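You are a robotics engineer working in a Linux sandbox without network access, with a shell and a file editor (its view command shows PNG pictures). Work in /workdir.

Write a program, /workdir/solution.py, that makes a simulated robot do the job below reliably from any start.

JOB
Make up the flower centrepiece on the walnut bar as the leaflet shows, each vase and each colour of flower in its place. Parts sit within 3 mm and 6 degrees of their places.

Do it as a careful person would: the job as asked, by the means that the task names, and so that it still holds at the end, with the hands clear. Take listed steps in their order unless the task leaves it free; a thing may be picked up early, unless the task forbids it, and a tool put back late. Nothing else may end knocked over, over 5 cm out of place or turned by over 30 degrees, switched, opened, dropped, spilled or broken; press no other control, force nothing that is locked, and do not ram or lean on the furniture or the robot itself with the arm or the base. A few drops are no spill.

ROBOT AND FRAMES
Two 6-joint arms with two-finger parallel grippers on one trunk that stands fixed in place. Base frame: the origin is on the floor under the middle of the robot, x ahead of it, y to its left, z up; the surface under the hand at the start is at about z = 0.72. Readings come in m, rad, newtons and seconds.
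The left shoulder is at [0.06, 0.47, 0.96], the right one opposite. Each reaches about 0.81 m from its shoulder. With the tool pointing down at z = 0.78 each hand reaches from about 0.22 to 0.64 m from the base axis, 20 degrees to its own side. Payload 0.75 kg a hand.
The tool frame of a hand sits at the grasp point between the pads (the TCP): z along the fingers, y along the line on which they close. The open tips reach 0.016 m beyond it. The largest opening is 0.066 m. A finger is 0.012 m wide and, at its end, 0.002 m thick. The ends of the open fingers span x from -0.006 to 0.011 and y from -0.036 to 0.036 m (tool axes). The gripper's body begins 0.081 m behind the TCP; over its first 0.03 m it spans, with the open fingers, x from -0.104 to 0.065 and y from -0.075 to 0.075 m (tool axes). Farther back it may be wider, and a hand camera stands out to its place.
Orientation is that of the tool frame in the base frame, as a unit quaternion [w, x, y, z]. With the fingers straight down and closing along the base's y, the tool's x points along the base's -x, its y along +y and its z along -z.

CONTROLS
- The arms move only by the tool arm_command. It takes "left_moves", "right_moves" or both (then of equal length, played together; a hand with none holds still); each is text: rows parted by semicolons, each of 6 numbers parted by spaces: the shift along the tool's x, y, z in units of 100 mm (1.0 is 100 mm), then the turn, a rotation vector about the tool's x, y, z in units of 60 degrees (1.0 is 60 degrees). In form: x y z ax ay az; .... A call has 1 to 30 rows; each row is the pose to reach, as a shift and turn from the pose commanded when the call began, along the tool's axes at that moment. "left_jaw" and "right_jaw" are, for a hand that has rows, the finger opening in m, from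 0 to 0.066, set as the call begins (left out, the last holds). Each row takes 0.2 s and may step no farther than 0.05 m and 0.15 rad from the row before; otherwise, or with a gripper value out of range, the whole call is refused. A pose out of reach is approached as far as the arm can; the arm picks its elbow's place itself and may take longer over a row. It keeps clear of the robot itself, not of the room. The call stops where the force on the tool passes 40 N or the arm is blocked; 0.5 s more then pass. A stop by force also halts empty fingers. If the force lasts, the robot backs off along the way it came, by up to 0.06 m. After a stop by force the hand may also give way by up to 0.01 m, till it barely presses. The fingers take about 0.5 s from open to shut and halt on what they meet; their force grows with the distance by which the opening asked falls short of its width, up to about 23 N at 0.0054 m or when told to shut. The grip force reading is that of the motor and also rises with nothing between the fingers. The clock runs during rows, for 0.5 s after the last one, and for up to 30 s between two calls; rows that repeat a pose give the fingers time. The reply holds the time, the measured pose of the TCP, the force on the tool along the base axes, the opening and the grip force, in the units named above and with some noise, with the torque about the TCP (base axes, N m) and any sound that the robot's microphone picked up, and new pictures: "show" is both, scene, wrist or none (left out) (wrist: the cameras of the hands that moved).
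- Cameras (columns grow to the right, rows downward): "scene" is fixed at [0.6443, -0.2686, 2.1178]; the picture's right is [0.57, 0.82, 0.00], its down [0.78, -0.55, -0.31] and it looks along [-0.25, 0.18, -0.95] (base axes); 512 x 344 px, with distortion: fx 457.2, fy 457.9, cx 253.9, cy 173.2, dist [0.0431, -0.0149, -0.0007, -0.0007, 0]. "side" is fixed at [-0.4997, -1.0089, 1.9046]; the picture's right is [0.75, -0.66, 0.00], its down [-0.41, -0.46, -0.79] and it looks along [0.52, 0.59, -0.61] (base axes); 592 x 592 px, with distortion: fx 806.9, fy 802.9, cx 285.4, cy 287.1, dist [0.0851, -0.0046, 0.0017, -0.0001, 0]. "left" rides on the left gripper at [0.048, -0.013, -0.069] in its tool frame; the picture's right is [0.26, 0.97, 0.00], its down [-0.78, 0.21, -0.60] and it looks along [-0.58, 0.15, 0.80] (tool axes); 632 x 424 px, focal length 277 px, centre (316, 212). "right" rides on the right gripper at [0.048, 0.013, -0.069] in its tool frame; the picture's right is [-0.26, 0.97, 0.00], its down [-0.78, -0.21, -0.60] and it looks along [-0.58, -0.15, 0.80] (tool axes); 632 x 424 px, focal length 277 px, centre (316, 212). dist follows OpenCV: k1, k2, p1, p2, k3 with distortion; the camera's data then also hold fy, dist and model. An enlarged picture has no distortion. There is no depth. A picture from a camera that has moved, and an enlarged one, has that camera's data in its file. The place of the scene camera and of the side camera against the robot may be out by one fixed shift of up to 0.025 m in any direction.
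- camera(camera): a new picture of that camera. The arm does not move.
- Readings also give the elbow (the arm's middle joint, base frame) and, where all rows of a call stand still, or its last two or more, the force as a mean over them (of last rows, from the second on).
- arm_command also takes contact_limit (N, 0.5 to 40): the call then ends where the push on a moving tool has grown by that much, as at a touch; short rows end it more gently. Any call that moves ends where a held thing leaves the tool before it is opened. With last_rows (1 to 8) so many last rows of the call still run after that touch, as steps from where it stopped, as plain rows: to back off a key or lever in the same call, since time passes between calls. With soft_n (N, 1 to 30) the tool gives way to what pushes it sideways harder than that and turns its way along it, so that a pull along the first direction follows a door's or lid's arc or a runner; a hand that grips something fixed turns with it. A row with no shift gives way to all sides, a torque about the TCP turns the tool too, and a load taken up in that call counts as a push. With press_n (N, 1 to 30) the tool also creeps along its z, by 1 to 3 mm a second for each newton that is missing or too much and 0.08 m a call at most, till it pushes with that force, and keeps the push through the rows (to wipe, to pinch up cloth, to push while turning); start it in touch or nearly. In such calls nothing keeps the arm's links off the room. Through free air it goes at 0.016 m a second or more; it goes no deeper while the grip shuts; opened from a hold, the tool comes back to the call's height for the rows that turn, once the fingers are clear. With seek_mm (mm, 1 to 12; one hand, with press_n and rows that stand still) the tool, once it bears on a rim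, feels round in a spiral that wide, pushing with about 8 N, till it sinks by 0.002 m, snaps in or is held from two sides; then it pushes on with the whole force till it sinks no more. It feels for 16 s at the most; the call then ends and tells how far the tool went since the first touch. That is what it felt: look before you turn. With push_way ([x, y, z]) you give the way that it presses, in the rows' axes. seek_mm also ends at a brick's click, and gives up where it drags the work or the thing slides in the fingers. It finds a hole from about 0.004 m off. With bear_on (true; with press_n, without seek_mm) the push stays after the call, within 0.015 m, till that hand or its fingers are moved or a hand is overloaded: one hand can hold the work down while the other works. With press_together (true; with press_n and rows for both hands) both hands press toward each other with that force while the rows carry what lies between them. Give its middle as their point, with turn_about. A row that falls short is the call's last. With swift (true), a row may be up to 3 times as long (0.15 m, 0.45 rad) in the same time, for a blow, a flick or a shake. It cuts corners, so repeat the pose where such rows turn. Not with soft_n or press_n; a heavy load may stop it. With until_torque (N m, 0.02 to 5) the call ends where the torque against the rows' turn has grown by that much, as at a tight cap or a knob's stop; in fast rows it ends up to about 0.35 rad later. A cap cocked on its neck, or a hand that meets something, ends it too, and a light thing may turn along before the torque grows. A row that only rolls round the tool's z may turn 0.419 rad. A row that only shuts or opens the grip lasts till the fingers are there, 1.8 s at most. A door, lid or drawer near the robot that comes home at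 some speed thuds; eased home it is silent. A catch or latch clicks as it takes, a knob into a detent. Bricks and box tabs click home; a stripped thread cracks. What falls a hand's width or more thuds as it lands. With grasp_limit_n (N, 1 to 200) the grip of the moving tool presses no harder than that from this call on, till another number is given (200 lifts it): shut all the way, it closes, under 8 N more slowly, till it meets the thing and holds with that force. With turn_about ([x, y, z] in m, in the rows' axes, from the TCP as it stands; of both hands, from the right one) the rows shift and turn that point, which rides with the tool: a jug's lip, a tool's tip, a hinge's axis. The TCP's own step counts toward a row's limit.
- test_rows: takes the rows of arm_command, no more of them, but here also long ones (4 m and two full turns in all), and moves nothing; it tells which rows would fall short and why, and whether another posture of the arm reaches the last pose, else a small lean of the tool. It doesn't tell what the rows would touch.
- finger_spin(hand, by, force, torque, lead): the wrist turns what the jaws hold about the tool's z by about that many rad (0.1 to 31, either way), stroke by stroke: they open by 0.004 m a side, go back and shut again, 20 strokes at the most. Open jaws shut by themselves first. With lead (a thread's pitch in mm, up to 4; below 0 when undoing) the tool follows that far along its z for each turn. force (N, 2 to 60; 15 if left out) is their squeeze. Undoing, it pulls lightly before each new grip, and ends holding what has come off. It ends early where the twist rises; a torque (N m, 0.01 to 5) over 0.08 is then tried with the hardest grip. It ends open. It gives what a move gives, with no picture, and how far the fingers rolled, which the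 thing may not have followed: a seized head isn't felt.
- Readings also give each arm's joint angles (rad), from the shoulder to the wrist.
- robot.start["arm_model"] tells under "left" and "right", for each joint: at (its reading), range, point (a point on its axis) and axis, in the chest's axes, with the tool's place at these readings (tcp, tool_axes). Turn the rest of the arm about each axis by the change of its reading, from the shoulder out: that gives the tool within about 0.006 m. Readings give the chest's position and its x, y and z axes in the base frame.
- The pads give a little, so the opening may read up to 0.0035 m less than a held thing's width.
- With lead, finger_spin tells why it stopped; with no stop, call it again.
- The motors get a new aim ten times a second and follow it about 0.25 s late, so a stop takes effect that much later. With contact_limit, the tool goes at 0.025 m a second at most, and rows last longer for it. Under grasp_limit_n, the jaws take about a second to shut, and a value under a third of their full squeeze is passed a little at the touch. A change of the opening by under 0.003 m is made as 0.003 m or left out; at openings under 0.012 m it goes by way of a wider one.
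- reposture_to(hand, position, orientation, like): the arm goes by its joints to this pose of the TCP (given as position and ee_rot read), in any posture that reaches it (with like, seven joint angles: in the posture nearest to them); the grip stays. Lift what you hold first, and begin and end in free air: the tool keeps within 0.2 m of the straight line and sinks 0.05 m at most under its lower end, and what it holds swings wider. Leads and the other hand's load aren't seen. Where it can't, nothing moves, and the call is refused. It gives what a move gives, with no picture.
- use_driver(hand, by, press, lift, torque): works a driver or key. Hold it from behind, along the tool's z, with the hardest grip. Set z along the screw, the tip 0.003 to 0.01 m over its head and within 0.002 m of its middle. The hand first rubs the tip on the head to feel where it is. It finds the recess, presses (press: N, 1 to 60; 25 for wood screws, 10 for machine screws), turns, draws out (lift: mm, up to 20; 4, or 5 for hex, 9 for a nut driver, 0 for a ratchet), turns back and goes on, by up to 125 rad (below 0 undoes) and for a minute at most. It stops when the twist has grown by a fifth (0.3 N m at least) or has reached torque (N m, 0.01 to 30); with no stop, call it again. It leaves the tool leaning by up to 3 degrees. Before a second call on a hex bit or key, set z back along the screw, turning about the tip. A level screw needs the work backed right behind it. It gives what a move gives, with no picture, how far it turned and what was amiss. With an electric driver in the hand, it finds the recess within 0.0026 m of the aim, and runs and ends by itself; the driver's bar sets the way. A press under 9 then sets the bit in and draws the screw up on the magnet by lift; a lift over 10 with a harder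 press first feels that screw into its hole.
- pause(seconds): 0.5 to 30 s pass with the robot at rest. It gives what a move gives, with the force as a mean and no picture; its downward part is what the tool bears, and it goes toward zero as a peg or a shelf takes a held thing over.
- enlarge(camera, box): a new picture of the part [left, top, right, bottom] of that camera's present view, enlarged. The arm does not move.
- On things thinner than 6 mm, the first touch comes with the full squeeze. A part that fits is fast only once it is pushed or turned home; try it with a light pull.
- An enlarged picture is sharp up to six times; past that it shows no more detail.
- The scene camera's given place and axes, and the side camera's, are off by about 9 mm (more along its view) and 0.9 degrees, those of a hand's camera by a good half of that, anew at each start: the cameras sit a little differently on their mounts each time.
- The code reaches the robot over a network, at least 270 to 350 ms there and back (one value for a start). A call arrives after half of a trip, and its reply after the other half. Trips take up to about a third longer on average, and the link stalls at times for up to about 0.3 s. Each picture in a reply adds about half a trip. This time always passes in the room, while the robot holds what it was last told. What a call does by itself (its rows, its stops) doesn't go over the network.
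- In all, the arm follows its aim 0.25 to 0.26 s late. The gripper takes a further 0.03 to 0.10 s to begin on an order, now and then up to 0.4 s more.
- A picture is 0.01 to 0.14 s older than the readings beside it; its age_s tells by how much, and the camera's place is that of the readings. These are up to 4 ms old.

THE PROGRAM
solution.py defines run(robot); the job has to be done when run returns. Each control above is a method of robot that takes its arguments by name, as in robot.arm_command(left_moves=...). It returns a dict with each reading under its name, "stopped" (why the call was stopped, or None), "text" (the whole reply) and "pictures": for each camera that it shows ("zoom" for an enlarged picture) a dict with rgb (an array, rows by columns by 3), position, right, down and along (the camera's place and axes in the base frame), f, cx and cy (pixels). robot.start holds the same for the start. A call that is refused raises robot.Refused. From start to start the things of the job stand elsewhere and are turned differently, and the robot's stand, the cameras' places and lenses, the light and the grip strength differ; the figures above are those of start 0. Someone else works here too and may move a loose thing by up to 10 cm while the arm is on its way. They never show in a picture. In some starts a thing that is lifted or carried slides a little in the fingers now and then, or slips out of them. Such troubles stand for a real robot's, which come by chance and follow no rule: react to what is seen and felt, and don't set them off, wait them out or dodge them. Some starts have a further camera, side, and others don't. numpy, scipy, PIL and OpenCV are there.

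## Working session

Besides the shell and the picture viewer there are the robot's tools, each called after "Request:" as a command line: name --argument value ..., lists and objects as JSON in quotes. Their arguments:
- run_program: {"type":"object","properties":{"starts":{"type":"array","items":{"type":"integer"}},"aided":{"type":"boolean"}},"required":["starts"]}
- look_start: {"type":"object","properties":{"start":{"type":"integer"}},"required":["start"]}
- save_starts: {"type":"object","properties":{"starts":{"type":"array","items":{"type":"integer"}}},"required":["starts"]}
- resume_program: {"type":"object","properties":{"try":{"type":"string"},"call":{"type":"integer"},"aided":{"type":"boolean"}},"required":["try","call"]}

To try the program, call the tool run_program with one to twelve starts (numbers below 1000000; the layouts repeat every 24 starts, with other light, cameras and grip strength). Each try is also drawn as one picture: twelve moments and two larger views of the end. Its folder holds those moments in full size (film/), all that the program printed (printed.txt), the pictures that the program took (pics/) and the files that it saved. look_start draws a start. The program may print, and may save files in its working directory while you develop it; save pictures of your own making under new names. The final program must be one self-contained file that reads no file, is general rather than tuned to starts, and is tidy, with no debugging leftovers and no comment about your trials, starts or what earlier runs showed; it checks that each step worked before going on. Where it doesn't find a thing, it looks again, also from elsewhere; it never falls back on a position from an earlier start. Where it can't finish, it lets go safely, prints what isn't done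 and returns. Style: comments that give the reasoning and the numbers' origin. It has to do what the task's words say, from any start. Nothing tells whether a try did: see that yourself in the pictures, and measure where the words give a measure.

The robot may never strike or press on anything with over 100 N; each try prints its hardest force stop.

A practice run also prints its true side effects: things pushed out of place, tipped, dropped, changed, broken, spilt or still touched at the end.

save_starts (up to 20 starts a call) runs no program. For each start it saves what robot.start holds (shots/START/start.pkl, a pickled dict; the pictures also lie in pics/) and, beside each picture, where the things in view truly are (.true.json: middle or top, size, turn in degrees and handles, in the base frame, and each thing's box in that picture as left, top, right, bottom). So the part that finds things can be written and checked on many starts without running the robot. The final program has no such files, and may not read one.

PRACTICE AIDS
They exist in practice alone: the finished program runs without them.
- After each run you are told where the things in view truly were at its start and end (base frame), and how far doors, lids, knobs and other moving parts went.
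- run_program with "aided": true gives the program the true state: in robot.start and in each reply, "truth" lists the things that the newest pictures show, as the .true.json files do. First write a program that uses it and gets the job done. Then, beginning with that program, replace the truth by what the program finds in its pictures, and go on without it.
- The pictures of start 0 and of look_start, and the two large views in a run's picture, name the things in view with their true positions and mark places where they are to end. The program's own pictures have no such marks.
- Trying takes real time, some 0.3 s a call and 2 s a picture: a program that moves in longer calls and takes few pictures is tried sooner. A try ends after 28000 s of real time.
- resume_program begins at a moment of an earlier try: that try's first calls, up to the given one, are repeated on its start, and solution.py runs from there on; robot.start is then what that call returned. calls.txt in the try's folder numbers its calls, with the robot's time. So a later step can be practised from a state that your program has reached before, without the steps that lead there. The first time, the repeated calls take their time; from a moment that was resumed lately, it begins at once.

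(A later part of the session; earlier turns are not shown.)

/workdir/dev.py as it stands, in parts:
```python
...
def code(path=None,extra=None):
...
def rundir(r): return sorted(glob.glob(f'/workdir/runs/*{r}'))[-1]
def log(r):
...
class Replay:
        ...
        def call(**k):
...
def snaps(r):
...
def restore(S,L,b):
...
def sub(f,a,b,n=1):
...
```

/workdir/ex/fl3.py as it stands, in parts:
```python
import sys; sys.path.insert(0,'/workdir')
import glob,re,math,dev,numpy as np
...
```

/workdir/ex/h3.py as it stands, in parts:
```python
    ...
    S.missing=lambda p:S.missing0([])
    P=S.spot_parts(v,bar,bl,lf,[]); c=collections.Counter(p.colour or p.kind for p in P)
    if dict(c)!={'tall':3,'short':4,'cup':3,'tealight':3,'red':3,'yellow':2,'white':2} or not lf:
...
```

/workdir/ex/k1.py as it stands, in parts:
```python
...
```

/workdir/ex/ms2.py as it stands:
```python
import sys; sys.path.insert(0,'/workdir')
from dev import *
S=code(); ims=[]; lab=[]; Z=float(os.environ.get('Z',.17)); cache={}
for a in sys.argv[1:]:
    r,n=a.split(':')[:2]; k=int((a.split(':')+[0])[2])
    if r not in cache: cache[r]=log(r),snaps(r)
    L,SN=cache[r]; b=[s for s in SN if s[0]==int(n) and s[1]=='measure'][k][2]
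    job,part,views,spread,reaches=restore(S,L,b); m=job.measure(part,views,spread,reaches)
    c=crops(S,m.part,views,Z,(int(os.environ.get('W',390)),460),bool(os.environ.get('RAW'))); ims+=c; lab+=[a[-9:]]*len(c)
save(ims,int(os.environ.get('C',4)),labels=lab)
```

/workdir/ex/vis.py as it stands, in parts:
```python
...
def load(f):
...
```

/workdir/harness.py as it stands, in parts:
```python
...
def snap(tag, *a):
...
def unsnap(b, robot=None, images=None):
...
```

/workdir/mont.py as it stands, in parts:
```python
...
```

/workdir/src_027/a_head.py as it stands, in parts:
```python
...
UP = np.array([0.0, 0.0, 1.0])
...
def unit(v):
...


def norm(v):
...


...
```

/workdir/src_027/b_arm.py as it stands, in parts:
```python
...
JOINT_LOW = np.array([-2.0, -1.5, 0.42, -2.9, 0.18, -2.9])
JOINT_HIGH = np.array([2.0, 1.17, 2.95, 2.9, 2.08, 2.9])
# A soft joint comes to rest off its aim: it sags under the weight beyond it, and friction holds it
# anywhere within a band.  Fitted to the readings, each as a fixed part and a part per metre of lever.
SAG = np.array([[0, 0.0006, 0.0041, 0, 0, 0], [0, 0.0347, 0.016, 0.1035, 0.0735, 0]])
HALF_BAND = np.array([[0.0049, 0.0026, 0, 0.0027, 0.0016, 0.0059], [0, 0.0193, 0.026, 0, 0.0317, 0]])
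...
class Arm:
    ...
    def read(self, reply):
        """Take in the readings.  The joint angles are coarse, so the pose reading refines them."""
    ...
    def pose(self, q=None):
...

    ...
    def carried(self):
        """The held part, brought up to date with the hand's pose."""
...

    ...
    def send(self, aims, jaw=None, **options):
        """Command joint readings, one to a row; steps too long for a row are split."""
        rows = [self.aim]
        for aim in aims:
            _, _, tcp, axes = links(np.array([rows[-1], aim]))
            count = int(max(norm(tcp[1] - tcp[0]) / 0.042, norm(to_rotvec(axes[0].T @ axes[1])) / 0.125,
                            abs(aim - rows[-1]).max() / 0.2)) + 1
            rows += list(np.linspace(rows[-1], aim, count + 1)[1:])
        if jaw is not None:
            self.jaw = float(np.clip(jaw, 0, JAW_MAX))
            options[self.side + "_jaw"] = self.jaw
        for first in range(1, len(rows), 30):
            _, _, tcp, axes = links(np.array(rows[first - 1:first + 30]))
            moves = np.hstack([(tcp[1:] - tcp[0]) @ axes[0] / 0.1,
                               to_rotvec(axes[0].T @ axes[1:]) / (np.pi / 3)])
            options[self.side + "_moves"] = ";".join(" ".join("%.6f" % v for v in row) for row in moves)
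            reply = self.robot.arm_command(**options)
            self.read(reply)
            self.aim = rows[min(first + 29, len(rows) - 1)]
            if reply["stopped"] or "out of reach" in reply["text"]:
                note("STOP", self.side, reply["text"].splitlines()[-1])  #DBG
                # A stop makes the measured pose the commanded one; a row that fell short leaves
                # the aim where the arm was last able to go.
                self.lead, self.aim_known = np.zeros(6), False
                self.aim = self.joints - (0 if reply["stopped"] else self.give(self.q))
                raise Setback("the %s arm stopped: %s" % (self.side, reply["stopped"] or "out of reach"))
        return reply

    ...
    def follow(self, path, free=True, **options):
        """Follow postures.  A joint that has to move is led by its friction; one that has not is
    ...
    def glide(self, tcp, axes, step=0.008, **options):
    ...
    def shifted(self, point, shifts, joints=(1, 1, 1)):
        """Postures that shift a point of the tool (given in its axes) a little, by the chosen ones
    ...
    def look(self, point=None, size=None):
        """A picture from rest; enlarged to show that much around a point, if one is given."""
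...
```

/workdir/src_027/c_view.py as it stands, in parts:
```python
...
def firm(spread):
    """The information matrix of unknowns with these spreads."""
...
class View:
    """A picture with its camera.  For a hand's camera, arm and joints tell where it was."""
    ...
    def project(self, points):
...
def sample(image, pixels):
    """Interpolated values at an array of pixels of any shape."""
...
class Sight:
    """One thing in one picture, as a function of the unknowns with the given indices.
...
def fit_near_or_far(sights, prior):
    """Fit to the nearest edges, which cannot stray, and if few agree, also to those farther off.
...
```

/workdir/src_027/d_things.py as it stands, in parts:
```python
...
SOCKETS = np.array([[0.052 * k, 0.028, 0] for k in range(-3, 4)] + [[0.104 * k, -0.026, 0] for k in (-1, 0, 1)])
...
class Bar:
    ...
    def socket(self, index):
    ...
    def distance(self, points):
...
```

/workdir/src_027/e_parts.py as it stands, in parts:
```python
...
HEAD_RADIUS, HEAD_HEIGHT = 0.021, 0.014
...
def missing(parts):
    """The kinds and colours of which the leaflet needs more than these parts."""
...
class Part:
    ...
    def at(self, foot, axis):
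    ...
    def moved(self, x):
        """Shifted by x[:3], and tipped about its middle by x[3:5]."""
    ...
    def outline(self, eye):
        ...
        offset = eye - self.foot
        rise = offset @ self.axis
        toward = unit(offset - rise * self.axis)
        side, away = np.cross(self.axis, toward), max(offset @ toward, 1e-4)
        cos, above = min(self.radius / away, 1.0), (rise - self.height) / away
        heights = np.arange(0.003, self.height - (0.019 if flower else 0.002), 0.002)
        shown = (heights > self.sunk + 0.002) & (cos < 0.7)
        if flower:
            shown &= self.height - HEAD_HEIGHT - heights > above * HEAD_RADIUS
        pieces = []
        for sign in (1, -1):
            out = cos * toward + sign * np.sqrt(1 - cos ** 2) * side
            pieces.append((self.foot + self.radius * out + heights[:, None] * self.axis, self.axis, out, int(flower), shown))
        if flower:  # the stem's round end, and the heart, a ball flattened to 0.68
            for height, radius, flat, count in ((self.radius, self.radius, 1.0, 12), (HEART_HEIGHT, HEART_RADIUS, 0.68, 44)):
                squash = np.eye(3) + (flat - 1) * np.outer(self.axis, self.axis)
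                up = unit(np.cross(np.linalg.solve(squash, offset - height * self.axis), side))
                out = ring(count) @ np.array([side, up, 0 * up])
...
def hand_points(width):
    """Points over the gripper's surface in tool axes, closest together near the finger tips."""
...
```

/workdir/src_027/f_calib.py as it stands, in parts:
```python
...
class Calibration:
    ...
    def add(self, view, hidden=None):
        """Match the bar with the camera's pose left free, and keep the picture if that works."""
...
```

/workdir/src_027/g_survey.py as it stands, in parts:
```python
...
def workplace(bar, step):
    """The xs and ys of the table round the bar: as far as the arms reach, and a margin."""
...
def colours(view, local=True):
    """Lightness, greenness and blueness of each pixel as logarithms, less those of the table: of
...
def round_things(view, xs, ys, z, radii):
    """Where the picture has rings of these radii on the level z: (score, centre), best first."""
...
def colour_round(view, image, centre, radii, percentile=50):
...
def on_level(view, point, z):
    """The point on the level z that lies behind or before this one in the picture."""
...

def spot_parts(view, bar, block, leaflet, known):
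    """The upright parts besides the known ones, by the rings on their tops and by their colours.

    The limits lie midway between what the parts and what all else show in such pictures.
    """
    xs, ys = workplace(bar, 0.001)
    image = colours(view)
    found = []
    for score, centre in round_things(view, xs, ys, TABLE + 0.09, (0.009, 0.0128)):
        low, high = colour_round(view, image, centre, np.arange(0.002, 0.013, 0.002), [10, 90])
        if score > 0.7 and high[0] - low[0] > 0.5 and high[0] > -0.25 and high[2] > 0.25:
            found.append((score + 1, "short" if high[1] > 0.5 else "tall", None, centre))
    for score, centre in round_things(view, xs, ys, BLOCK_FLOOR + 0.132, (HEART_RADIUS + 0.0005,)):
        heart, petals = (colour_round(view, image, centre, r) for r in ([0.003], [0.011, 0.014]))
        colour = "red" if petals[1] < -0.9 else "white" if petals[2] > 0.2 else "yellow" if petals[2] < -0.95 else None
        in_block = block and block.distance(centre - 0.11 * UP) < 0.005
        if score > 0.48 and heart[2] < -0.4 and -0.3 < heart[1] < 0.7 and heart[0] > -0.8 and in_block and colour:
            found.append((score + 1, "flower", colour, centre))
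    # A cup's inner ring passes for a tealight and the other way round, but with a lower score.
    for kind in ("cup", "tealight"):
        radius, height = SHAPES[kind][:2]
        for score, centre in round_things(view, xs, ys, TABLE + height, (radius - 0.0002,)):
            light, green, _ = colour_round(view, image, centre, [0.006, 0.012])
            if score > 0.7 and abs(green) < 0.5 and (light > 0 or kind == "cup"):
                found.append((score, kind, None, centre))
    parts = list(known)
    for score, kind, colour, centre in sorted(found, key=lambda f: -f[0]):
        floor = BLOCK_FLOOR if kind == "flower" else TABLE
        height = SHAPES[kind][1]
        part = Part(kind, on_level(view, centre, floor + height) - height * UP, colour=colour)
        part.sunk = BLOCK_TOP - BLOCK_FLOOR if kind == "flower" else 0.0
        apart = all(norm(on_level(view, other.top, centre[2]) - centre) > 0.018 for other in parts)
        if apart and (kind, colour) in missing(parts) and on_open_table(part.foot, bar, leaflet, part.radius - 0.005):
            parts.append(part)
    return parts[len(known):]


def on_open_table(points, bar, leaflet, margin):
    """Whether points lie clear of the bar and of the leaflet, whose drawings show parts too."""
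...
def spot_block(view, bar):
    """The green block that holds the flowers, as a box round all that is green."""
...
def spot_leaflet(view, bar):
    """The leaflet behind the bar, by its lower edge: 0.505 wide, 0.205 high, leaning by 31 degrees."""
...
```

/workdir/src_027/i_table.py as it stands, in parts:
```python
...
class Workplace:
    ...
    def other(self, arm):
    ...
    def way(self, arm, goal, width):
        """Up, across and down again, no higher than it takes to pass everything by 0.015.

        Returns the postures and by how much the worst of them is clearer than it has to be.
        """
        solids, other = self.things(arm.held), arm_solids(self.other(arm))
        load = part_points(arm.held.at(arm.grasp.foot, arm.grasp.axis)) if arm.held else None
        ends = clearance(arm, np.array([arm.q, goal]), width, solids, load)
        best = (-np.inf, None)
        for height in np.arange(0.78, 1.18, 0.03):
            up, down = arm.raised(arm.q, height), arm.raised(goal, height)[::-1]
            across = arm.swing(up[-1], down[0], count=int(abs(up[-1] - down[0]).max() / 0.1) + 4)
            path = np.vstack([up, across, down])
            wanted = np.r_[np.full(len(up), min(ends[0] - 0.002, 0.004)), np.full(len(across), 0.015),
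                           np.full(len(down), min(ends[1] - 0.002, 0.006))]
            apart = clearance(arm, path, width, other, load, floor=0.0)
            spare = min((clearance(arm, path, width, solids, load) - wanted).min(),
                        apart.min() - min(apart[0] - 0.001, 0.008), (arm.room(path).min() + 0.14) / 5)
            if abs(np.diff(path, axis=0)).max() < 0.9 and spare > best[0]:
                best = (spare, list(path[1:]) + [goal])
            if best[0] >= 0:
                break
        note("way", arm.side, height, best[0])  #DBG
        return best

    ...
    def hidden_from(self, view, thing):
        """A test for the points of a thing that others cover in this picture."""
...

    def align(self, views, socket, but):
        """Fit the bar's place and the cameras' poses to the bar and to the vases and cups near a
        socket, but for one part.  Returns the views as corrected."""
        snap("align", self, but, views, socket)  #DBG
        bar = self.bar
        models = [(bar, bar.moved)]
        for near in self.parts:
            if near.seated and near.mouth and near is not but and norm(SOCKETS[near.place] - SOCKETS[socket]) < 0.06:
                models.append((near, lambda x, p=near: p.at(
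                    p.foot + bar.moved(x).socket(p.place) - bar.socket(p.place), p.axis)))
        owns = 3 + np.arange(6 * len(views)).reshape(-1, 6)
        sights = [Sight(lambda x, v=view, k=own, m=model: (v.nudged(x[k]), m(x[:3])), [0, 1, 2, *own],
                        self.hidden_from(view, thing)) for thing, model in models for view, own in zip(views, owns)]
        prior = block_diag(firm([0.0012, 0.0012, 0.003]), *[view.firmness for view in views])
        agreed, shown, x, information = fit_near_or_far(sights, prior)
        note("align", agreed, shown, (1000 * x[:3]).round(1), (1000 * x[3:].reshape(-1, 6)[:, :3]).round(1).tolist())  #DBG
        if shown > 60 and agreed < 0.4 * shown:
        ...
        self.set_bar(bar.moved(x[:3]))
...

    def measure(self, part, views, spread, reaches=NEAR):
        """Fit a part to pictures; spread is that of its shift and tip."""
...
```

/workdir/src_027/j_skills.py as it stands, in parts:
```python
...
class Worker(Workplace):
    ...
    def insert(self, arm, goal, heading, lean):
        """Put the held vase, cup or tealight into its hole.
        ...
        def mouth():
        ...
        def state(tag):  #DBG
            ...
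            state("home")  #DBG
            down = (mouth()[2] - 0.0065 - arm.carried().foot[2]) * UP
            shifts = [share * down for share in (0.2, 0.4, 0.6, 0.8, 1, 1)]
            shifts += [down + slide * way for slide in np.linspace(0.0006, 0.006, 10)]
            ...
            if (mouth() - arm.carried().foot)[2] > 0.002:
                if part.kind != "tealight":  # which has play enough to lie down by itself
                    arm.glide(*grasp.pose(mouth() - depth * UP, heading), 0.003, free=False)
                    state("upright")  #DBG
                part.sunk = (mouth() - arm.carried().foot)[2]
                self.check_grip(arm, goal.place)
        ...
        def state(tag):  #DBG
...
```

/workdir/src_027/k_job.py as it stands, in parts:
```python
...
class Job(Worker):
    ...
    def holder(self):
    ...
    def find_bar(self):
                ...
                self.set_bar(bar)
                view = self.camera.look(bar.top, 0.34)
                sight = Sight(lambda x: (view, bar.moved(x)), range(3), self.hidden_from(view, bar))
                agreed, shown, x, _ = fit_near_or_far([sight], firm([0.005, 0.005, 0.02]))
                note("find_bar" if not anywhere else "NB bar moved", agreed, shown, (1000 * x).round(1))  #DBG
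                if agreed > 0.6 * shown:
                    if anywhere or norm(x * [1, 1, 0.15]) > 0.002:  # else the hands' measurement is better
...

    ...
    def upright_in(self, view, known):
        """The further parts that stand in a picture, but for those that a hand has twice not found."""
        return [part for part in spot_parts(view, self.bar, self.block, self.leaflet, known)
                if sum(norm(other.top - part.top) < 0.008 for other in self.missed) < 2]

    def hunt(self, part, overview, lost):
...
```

```bash
cd /workdir
python3 - <<'E'
import sys; sys.path.insert(0,'/workdir')
from dev import sub
sub('src/g_survey.py','''def spot_parts(view, bar, block, leaflet, known):
    """The upright parts besides the known ones, by the rings on their tops and by their colours.

    The limits lie midway between what the parts and what all else show in such pictures.
    """''','''def spot_parts(view, bar, block, leaflet, known, missed=()):
    """The upright parts besides the known ones, by the rings on their tops and by their colours.
    What a hand has twice missed at a place is not taken to stand there.

    The limits lie midway between what the parts and what all else show in such pictures.
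    """''')
sub('src/g_survey.py','''            found.append((score + 1, "short" if high[1] > 0.5 else "tall", None, centre))
''','''            # Glare may whiten the rim, so the side that faces the camera is asked for its colour too.
            side = centre + 0.011 * unit((view.eye - centre) * [1, 1, 0]) - np.outer(np.arange(0.015, 0.05, 0.005), UP)
            teal = max(high[1], np.median(sample(image, view.project(side))[:, 1])) > 0.5
            found += [(score + teal, "short", None, centre), (score + 1 - teal, "tall", None, centre)]
''')
sub('src/g_survey.py','''        if apart and (kind, colour) in missing(parts) and on_open_table(part.foot, bar, leaflet, part.radius - 0.005):
''','''        refuted = sum(other.kind == kind and norm(other.top - part.top) < 0.008 for other in missed) > 1
        wanted = (kind, colour) in missing(parts)
        if wanted and apart and not refuted and on_open_table(part.foot, bar, leaflet, part.radius - 0.005):
''')
sub('src/k_job.py','''        """The further parts that stand in a picture, but for those that a hand has twice not found."""
        return [part for part in spot_parts(view, self.bar, self.block, self.leaflet, known)
                if sum(norm(other.top - part.top) < 0.008 for other in self.missed) < 2]
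''','''        return spot_parts(view, self.bar, self.block, self.leaflet, known, self.missed)
''')
# bar with riders
sub('src/i_table.py','''    def align(self, views, socket, but):
        """Fit the bar's place and the cameras' poses to the bar and to the vases and cups near a
        socket, but for one part.  Returns the views as corrected."""
        snap("align", self, but, views, socket)  #DBG
        bar = self.bar
        models = [(bar, bar.moved)]
        for near in self.parts:
            if near.seated and near.mouth and near is not but and norm(SOCKETS[near.place] - SOCKETS[socket]) < 0.06:
                models.append((near, lambda x, p=near: p.at(
                    p.foot + bar.moved(x).socket(p.place) - bar.socket(p.place), p.axis)))
''','''    def bar_models(self, parts):
        """The bar and the vases and cups among the parts that sit in it, each with a function that
        gives it for a shift of the bar."""
        bar = self.bar
        return [(bar, bar.moved)] + [
            (part, lambda x, p=part: p.at(p.foot + bar.moved(x).socket(p.place) - bar.socket(p.place), p.axis))
            for part in parts if part.seated and part.mouth]

    def align(self, views, socket, but):
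        """Fit the bar's place and the cameras' poses to the bar and to the vases and cups near a
        socket, but for one part.  Returns the views as corrected."""
        snap("align", self, but, views, socket)  #DBG
        bar = self.bar
        models = self.bar_models(part for part in self.parts
                                 if part is not but and norm((part.foot - bar.socket(socket))[:2]) < 0.06)
''')
sub('src/k_job.py','''                view = self.camera.look(bar.top, 0.34)
                sight = Sight(lambda x: (view, bar.moved(x)), range(3), self.hidden_from(view, bar))
                agreed, shown, x, _ = fit_near_or_far([sight], firm([0.005, 0.005, 0.02]))
''','''                view = self.camera.look(bar.top, 0.42)
                sights = [Sight(lambda x, m=model: (view, m(x)), range(3), self.hidden_from(view, thing))
                          for thing, model in self.bar_models(self.parts)]
                agreed, shown, x, _ = fit_near_or_far(sights, firm([0.005, 0.005, 0.02]))
''')
sub('src/k_job.py','if agreed > 0.6 * shown:','if agreed > 0.5 * shown:')
sub('src/e_parts.py','''            shown &= self.height - HEAD_HEIGHT - heights > above * HEAD_RADIUS
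''','''            depth = self.height - HEAD_HEIGHT - heights  # under the head, whose rim hides what is behind it
            shown &= depth * (away - HEAD_RADIUS) > (rise - self.height + HEAD_HEIGHT) * HEAD_RADIUS
''')
sub('src/b_arm.py','''JOINT_HIGH = np.array([2.0, 1.17, 2.95, 2.9, 2.08, 2.9])
''','''JOINT_HIGH = np.array([2.0, 1.17, 2.95, 2.9, 2.08, 2.9])
# No joint is ever aimed beyond these, which lie just inside the ranges of the arm's model.
JOINT_ENDS = np.array([[-3.03, -1.8, 0.25, -3.03, -1.8, -3.03], [3.03, 1.21, 3.09, 3.03, 2.18, 3.03]])
''')
sub('src/b_arm.py','''        for aim in aims:
            _, _, tcp''','''        for aim in np.clip(aims, *JOINT_ENDS):
            _, _, tcp''')
sub('src/i_table.py','''            path = np.vstack([up, across, down])
''','''            path = np.clip(np.vstack([up, across, down]), *(JOINT_ENDS + arm.calibration[:6]))
''')
E
sed -i 's/P=S.spot_parts(v,bar,bl,lf,\[\])/P=S.spot_parts(v,bar,bl,lf,[])/' ex/h3.py; python3 ex/h3.py; python3 ex/k1.py 027_start65 | grep -c short
cat > ex/k4.py <<'E'
import sys; sys.path.insert(0,'/workdir')
from dev import *
import re
S=code(); o=[]
for d in sorted(glob.glob('runs/027*')):
    r=d.split('/')[-1]; t=open(d+'/notes.txt').read().splitlines(); ns=[(int(l.split()[0][1:]),t[i-1].split('seen')[1]) for i,l in enumerate(t) if 'inserted tealight' in l]
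    if not ns: continue
    L=log(r); SN=snaps(r)
    for n,seen in ns:
        job,part=restore(S,L,[s for s in SN if s[0]==n and s[1]=='measure'][-1][2])[:2]; arm=job.holder(); tcp,axes=arm.pose()
        P=tcp+S.hand_points(arm.width)[:12]@axes.T; rim=S.BAR_TOP-S.SOCKET_DEPTH+.0347
        dp=1000*(np.array(L[n+1][2][arm.side+'_position'])-L[n-1][2][arm.side+'_position'])
        o.append((round(1000*(P[:,2].min()-rim),1),r[-2:],n,arm.grasp.pitch,seen,dp.round(1)))
for x in sorted(o,key=lambda x:x[0]): print(*x)
E
python3 ex/k4.py
```

```text
62 {'white': 1, 'tall': 3, 'red': 3, 'short': 4, 'yellow': 2, 'tealight': 3, 'cup': 3} [0.6976 0.0591 0.7924]
65 {'red': 3, 'white': 2, 'tall': 4, 'short': 3, 'yellow': 2, 'tealight': 3, 'cup': 3} [0.6952 0.0359 0.7924]
50
4
-0.9 40 731 40  [ 1.8  1.9 -6. ] [ 5.3 -0.2] [-2.8  3.1  0.2]
-0.1 42 789 0  [ 2.8  0.9 -3.7] [4.2 0.2] [ 1.4  0.5 -2.3]
0.2 42 660 15  [ 3.1  0.1 -5.4] [3.9 0.2] [ 1.2 -1.7  0.7]
0.3 47 638 40  [ 3.7  0.1 -5.8] [ 5.6 -0. ] [ 1.1 -0.9  1.1]
0.3 62 690 30  [-1.1  0.2 -6.3] [ 5.3 -0.5] [ 0.5 -1.1  0.4]
0.4 42 710 40  [ 4.  -0.4 -5.6] [3.4 0.9] [-0.7 -0.5 -1.8]
0.4 43 629 30  [ 2.6  0.  -5.2] [4.9 0.5] [ 1.2 -1.   0.6]
0.4 49 814 40  [ 2.4 -0.6 -6.1] [ 5.4 -0.1] [ 1.9 -1.   1.4]
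0.6 40 656 15  [ 2.7 -0.  -5.6] [5.  0.3] [ 2.2 -2.4 -0.2]
0.6 45 652 15  [ 1.9 -0.1 -5.4] [5.2 0.5] [-0.6 -0.2  0. ]
0.9 33 632 15  [ 3.5  1.  -6.8] [3.1 0.2] [ 0.8 -0.6  0.8]
0.9 62 652 15  [ 3.8 -0.5 -6. ] [4.  0.6] [ 2.4 -2.4  0.4]
1.1 40 694 30  [ 3.8 -0.3 -5.6] [4.  0.2] [0.6 0.1 0.3]
1.1 43 689 40  [ 1.7 -1.1 -4.2] [4.1 0.6] [ 7.5 -7.4  1.7]
1.1 63 754 40  [ 2.5 -0.1 -6. ] [3.7 0.9] [ 0.5 -2.4  0.7]
1.2 33 677 40  [ 3.8 -0.4 -5.7] [4.3 0.5] [ 0.9 -0.2  0.8]
1.2 45 697 40  [ 4.4 -0.3 -4.3] [5.9 1. ] [-0.2  0.4  0. ]
1.2 63 710 30  [ 3.5 -1.2 -5.7] [4.5 0.2] [ 0.1 -0.4 -0.1]
1.5 33 739 30  [ 3.3  0.6 -5.8] [ 3.6 -0.6] [0.7 1.7 0.2]
1.5 47 700 15  [ 1.8 -0.1 -4.6] [ 4.6 -0.7] [0.3 0.6 0.5]
1.5 70 953 15  [ 2.6 -0.4 -4. ] [3.8 0.1] [ 0.9  0.2 -2.5]
1.7 45 762 30  [ 1.5 -0.6 -6.1] [4.3 0. ] [1.1 3.2 0.7]
1.7 47 599 15  [ 2.8 -0.2 -5.6] [ 4.5 -0.3] [ 0.7 -0.5 -1.1]
1.9 63 675 15  [ 2.5  0.1 -5.8] [3.9 0.5] [ 1.1 -1.4  0. ]
2.0 43 770 30  [ 1.9 -0.2 -4.7] [ 5.  -0.1] [ 2.6 -0.5 -1.2]
2.2 49 938 30  [ 3.3  0.6 -4.4] [ 4.1 -0.9] [-0.5  0.   0.1]
2.4 70 819 50  [ 4.3 -0.2 -3.4] [5.7 0.5] [-0.1 -1.8  0.5]
2.4 70 874 40  [ 2.9  0.  -4.1] [ 4.3 -0.8] [2.7 1.2 0.7]
2.5 62 736 50  [ 1.5  1.6 -6.9] [4.4 0.4] [-0.6 -0.8 -0.7]
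2.7 49 876 40  [ 3.6 -0.2 -4.5] [ 4.2 -1.4] [-0.2  0.1  0.1]
5.6 43 823 15  [ 3.7 -0.  -5.8] [4.6 0.5] [-0.1 -0.3 -1.3]
```

```bash
cd /workdir; cat > ex/k5.py <<'E'
import sys; sys.path.insert(0,'/workdir')
from dev import *
S=code(); F={}; V=[]; H=[]
for f in sorted(glob.glob('/workdir/runs/*/ov.pkl')): F[f.split('start')[1].split('/')[0]]=f
for n,f in F.items():
    d,b,cal,_=pickle.load(open(f,'rb')); v=S.View.__new__(S.View); v.__dict__=d; v.smooth=cv2.GaussianBlur(v.rgb.astype(np.float32),(0,0),.7)
    bar=S.Bar(*b); xs,ys=S.workplace(bar,.001); image=S.colours(v); block=S.spot_block(v,bar); leaf=S.spot_leaflet(v,bar)
    for score,c in S.round_things(v,xs,ys,S.TABLE+.09,(.009,.0128)):
        low,high=S.colour_round(v,image,c,np.arange(.002,.013,.002),[10,90])
        if score>.7 and high[0]-low[0]>.5 and high[0]>-.25 and high[2]>.25 and S.on_open_table(S.on_level(v,c,.81)-.09*S.UP,bar,leaf,.008):
            side=c+.011*S.unit((v.eye-c)*[1,1,0])-np.outer(np.arange(.015,.05,.005),S.UP); s=S.sample(image,v.project(side))[:,1]
            V.append((round(float(max(high[1],np.median(s))),2),round(float(high[1]),2),n,s.round(1).tolist()))
    for score,c in S.round_things(v,xs,ys,S.BLOCK_FLOOR+.132,(S.HEART_RADIUS+.0005,)):
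        heart,petals=(S.colour_round(v,image,c,r) for r in([.003],[.011,.014]))
        if block.distance(c-.11*S.UP)<.005 and score>.35: H.append((n,score,heart,petals))
V.sort(); i=np.searchsorted([v[0] for v in V],.5)
for v in V[i-4:i+4]: print(v)
for n,s,h,p in H:
    if n=='62': print('%.2f'%s,h.round(2),p.round(2))
E
python3 ex/k5.py
```

```text
(0.26, 0.26, '3', [0.10000000149011612, 0.10000000149011612, 0.10000000149011612, 0.0, 0.0, 0.0, 0.0, 0.0])
(0.26, 0.26, '3', [0.10000000149011612, 0.10000000149011612, 0.10000000149011612, 0.10000000149011612, 0.10000000149011612, 0.10000000149011612, 0.0, 0.0])
(0.27, 0.27, '3', [0.20000000298023224, 0.20000000298023224, 0.20000000298023224, 0.10000000149011612, 0.10000000149011612, 0.10000000149011612, 0.0, 0.0])
(0.47, 0.38, '65', [0.4000000059604645, 0.5, 0.5, 0.5, 0.5, 0.5, 0.4000000059604645, 0.4000000059604645])
(0.73, 0.73, '28', [0.30000001192092896, 0.30000001192092896, 0.20000000298023224, 0.20000000298023224, 0.20000000298023224, 0.20000000298023224, 0.20000000298023224, 0.20000000298023224])
(0.78, 0.78, '47', [0.5, 0.5, 0.5, 0.4000000059604645, 0.4000000059604645, 0.30000001192092896, 0.30000001192092896, 0.30000001192092896])
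(0.79, 0.79, '25', [0.30000001192092896, 0.30000001192092896, 0.30000001192092896, 0.30000001192092896, 0.20000000298023224, 0.20000000298023224, 0.20000000298023224, 0.20000000298023224])
(0.92, 0.92, '28', [0.30000001192092896, 0.30000001192092896, 0.30000001192092896, 0.30000001192092896, 0.30000001192092896, 0.30000001192092896, 0.30000001192092896, 0.30000001192092896])
0.98 [-0.    0.26 -0.89] [0.41 0.19 0.59]
0.98 [-0.15  0.11 -1.1 ] [0.22 0.06 0.19]
0.97 [ 0.04  0.22 -1.24] [-2.03 -1.81 -0.67]
0.95 [-0.02  0.17 -1.22] [-1.95 -1.74 -0.7 ]
0.95 [ 0.05  0.14 -1.1 ] [-1.68 -1.44 -0.64]
0.80 [ 0.    0.14 -1.76] [ 0.24 -0.03 -1.91]
0.78 [ 0.09  0.21 -1.53] [ 0.33  0.04 -1.68]
0.50 [-0.34  0.97  0.87] [-0.62  0.74  0.07]
0.48 [-1.81 -1.59 -0.66] [-0.45 -0.06 -0.51]
0.46 [-0.14 -0.02 -0.11] [-0.1   0.01 -0.08]
0.46 [-0.63  1.2   0.97] [-0.82  0.39 -0.04]
0.45 [-1.15  0.98  0.29] [-0.62  0.86  0.62]
0.45 [-0.95  1.69  1.12] [-0.74  1.01  0.74]
0.43 [-1.57 -1.29 -0.61] [-0.12 -0.1  -0.22]
0.42 [-0.11 -0.02 -0.11] [-0.34  0.03  0.08]
0.42 [-0.09 -0.03 -0.18] [0.01 0.   0.02]
0.42 [-1.26 -1.2  -0.43] [-0.07 -0.02 -0.12]
0.42 [-1.03  1.26  0.82] [-0.56  1.15  0.92]
0.41 [-1.91 -1.61 -0.7 ] [-0.84  0.05 -0.56]
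0.40 [-0.64  1.19  0.93] [-0.58  0.7   0.48]
0.40 [-0.36  0.93  0.82] [-0.45  0.86  0.34]
0.40 [-1.08  1.06  0.68] [-0.43  1.07  0.93]
0.40 [-0.58  1.4   1.13] [-0.79  1.05  0.94]
0.39 [ 0.14 -0.05 -1.68] [-0.24  0.16 -0.72]
0.39 [-0.39  0.66  0.55] [-0.49  0.63  0.42]
0.38 [-0.73  1.12  0.84] [-0.63  0.74  0.36]
0.38 [-2.12 -1.86 -0.7 ] [-0.98 -0.27 -0.51]
0.37 [-1.85 -1.66 -0.66] [-0.26 -0.03 -0.35]
0.37 [-0.79  1.44  1.02] [-0.51  0.34 -0.02]
0.37 [-0.43  0.14  0.18] [-0.31  0.54  0.28]
0.36 [0.51 0.19 0.6 ] [0.08 0.06 0.12]
0.36 [-2.21 -1.88 -0.75] [-1.11 -0.14 -0.72]
0.36 [-1.55 -1.27 -0.6 ] [-0.62 -0.13 -0.21]
0.35 [-0.74  0.94  0.64] [-0.6   0.78  0.57]
0.35 [0.47 0.18 0.59] [0.07 0.08 0.11]
0.35 [-0.76  1.37  0.99] [-0.62  1.14  0.88]
```

```bash
cd /workdir; python3 - <<'E'
import sys; sys.path.insert(0,'/workdir')
from dev import sub
sub('src/g_survey.py','''            teal = max(high[1], np.median(sample(image, view.project(side))[:, 1])) > 0.5
            found += [(score + teal, "short", None, centre), (score + 1 - teal, "tall", None, centre)]
''','''            teal = np.clip(2 * (max(high[1], np.median(sample(image, view.project(side))[:, 1])) - 0.37), -0.5, 0.5)
            found += [(score + 0.5 + teal, "short", None, centre), (score + 0.5 - teal, "tall", None, centre)]
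''')
sub('src/g_survey.py','''        colour = "red" if petals[1] < -0.9 else "white" if petals[2] > 0.2 else "yellow" if petals[2] < -0.95 else None
        in_block = block and block.distance(centre - 0.11 * UP) < 0.005
        if score > 0.48 and heart[2] < -0.4 and -0.3 < heart[1] < 0.7 and heart[0] > -0.8 and in_block and colour:
            found.append((score + 1, "flower", colour, centre))
''','''        colour = "red" if petals[1] < -0.6 else "white" if petals[2] > -0.35 else "yellow"
        in_block = block and block.distance(centre - 0.11 * UP) < 0.005
        if score > 0.48 and heart[2] < -0.4 and -0.3 < heart[1] < 0.7 and heart[0] > -0.8 and in_block:
            found.append((score + 1, "flower", colour, centre))
''')
sub('src/j_skills.py','''                if part.kind != "tealight":  # which has play enough to lie down by itself
                    arm.glide(*grasp.pose(mouth() - depth * UP, heading), 0.003, free=False)
                    state("upright")  #DBG
''','''                if part.kind == "tealight":  # it lies down by itself; fingertips under the rim would catch the cup
                    back = mouth() - depth * UP + 0.001 * way - arm.carried().foot
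                    arm.follow(arm.shifted(grasp.foot, [back / 2, back], (0, 1, 1)), free=False)
                else:
                    arm.glide(*grasp.pose(mouth() - depth * UP, heading), 0.003, free=False)
                state("upright")  #DBG
''')
sub('src/j_skills.py','''            down = (mouth()[2] - 0.0065 - arm.carried().foot[2]) * UP
''','''            down = (mouth()[2] - min(depth + 0.0015, 0.0065) - arm.carried().foot[2]) * UP
''')
E
python3 ex/h3.py; cat ex/m4.py | head -30
```

```text
50
import pickle,numpy as np
o=pickle.load(open('/tmp/m3_025_start24.pkl','rb'))+pickle.load(open('/tmp/m3_025_start32.pkl','rb'))
print('align share',np.percentile([x[9][1]/max(x[9][2],1) for x in o],[0,2,10,50]).round(2),'shift',np.percentile([abs(x[9][3][:2]).max() for x in o],[50,90,99]))
for kind in ('tall','short','cup','tealight','flower'):
    q=[x for x in o if x[2]==kind]; g=[x for x in q if x[4]]; print(kind,len(q),'clear',len(g),'share',np.percentile([x[7] for x in g],[5,20,50]).round(2),'off',np.percentile([np.linalg.norm(x[5]) for x in g],[50,90,100]).round(1),'t %.2f'%np.mean([x[-1] for x in q]))
    if kind=='flower': print('  tilt error',np.percentile([x[6]-x[8] for x in g if x[8]>=0],[0,5,25,50,75,95,100]).round(1))
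    for r,k,_,s,ok,off,tilt,sh,tt,al,m,t in q:
        bad=(abs(tilt-tt)>1.3 and tt>=0) if kind=='flower' else (tilt>3 or np.linalg.norm(off)>2)
        if bad and ok or not ok and kind!='flower': print('   ',r[-2:],k,s,ok,m[2],m[4],'tilt %.1f/%d'%(tilt,tt),off.round(1),al[1:3])
```

```bash
cd /workdir; cat > ex/k6.py <<'E'
import sys; sys.path.insert(0,'/workdir')
from dev import *
import collections,re
S=code(); S.note=lambda *a:None; o=collections.defaultdict(list)
for r in sys.argv[1:]:
    L=log(r); seen=set(); t={}
    for l in open(rundir(r)+'/notes.txt'):
        if 'measure flower' in l: t.setdefault(int(l.split()[0][1:]),float(l.split()[-2]))
    for n,tag,b in snaps(r):
        if tag=='measure' and n in t and n not in seen:
            seen.add(n); a=S.unsnap(b); arm=a[0].holder()
            if arm and arm.held is a[1] or arm and arm.held.name is a[1].name:
                job,part,views,spread,reaches=restore(S,L,b); m=job.measure(part,views,spread,reaches)
                o[arm.grasp.height,arm.grasp.pitch,part.sunk>0].append((t[n],m.share,m.doubt))
for k in sorted(o): v=np.array(o[k]); print(k,len(v),'old',np.percentile(v[:,0],[0,50]).round(2),'new',np.percentile(v[:,1],[0,50]).round(2),'doubt',np.percentile(v[:,2],[50,100]).round(3))
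E
(OMP_NUM_THREADS=1 python3 ex/k6.py 027_start43 027_start40 > /tmp/o1 &  OMP_NUM_THREADS=1 python3 ex/k6.py 027_start42 027_start62 027_start45 > /tmp/o2; wait); cat /tmp/o1; echo; cat /tmp/o2
```

```text
(0.055, 62, False) 4 old [0.82 0.87] new [0.82 0.85] doubt [0.008 0.019]
(0.088, 74, False) 6 old [0.37 0.58] new [0.37 0.58] doubt [0.006 0.027]
(0.126, 0, False) 13 old [0.4  0.63] new [0.38 0.76] doubt [0.003 0.005]
(0.126, 0, True) 9 old [0.72 0.75] new [0.78 0.84] doubt [0.021 0.021]
(0.126, 20, False) 3 old [0.88 0.9 ] new [0.89 0.91] doubt [0.002 0.002]
(0.126, 20, True) 1 old [0.85 0.85] new [0.86 0.86] doubt [0.005 0.005]
(0.126, 35, False) 12 old [0.86 0.9 ] new [0.86 0.92] doubt [0.004 0.004]
(0.126, 35, True) 6 old [0.79 0.86] new [0.81 0.87] doubt [0.005 0.006]
(0.126, 50, False) 10 old [0.38 0.88] new [0.39 0.87] doubt [0.006 0.009]
(0.126, 50, True) 8 old [0.75 0.81] new [0.75 0.83] doubt [0.005 0.011]
(0.126, 62, False) 7 old [0.42 0.88] new [0.42 0.88] doubt [0.006 0.007]
(0.126, 62, True) 3 old [0.87 0.89] new [0.87 0.89] doubt [0.006 0.007]
(0.126, 72, False) 17 old [0.6  0.77] new [0.6  0.77] doubt [0.007 0.012]
(0.126, 72, True) 15 old [0.68 0.78] new [0.68 0.78] doubt [0.008 0.013]
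(0.126, 80, False) 2 old [0.74 0.78] new [0.74 0.78] doubt [0.011 0.011]
(0.126, 80, True) 1 old [0.81 0.81] new [0.81 0.81] doubt [0.012 0.012]

(0.055, 62, False) 8 old [0.62 0.82] new [0.63 0.82] doubt [0.008 0.017]
(0.126, 20, False) 6 old [0.88 0.91] new [0.9  0.92] doubt [0.002 0.002]
(0.126, 20, True) 4 old [0.81 0.82] new [0.84 0.86] doubt [0.007 0.011]
(0.126, 35, False) 25 old [0.86 0.93] new [0.85 0.93] doubt [0.003 0.006]
(0.126, 35, True) 12 old [0.83 0.88] new [0.83 0.88] doubt [0.005 0.008]
(0.126, 50, False) 12 old [0.85 0.93] new [0.86 0.93] doubt [0.005 0.009]
(0.126, 50, True) 5 old [0.82 0.92] new [0.82 0.92] doubt [0.005 0.011]
(0.126, 62, False) 8 old [0.86 0.96] new [0.86 0.96] doubt [0.006 0.009]
(0.126, 62, True) 8 old [0.87 0.92] new [0.87 0.92] doubt [0.008 0.011]
(0.126, 72, False) 22 old [0.75 0.9 ] new [0.75 0.9 ] doubt [0.006 0.008]
(0.126, 72, True) 16 old [0.76 0.9 ] new [0.76 0.9 ] doubt [0.007 0.01 ]
(0.126, 80, False) 2 old [0.91 0.92] new [0.91 0.93] doubt [0.006 0.007]
(0.126, 80, True) 3 old [0.85 0.86] new [0.85 0.86] doubt [0.007 0.007]
```

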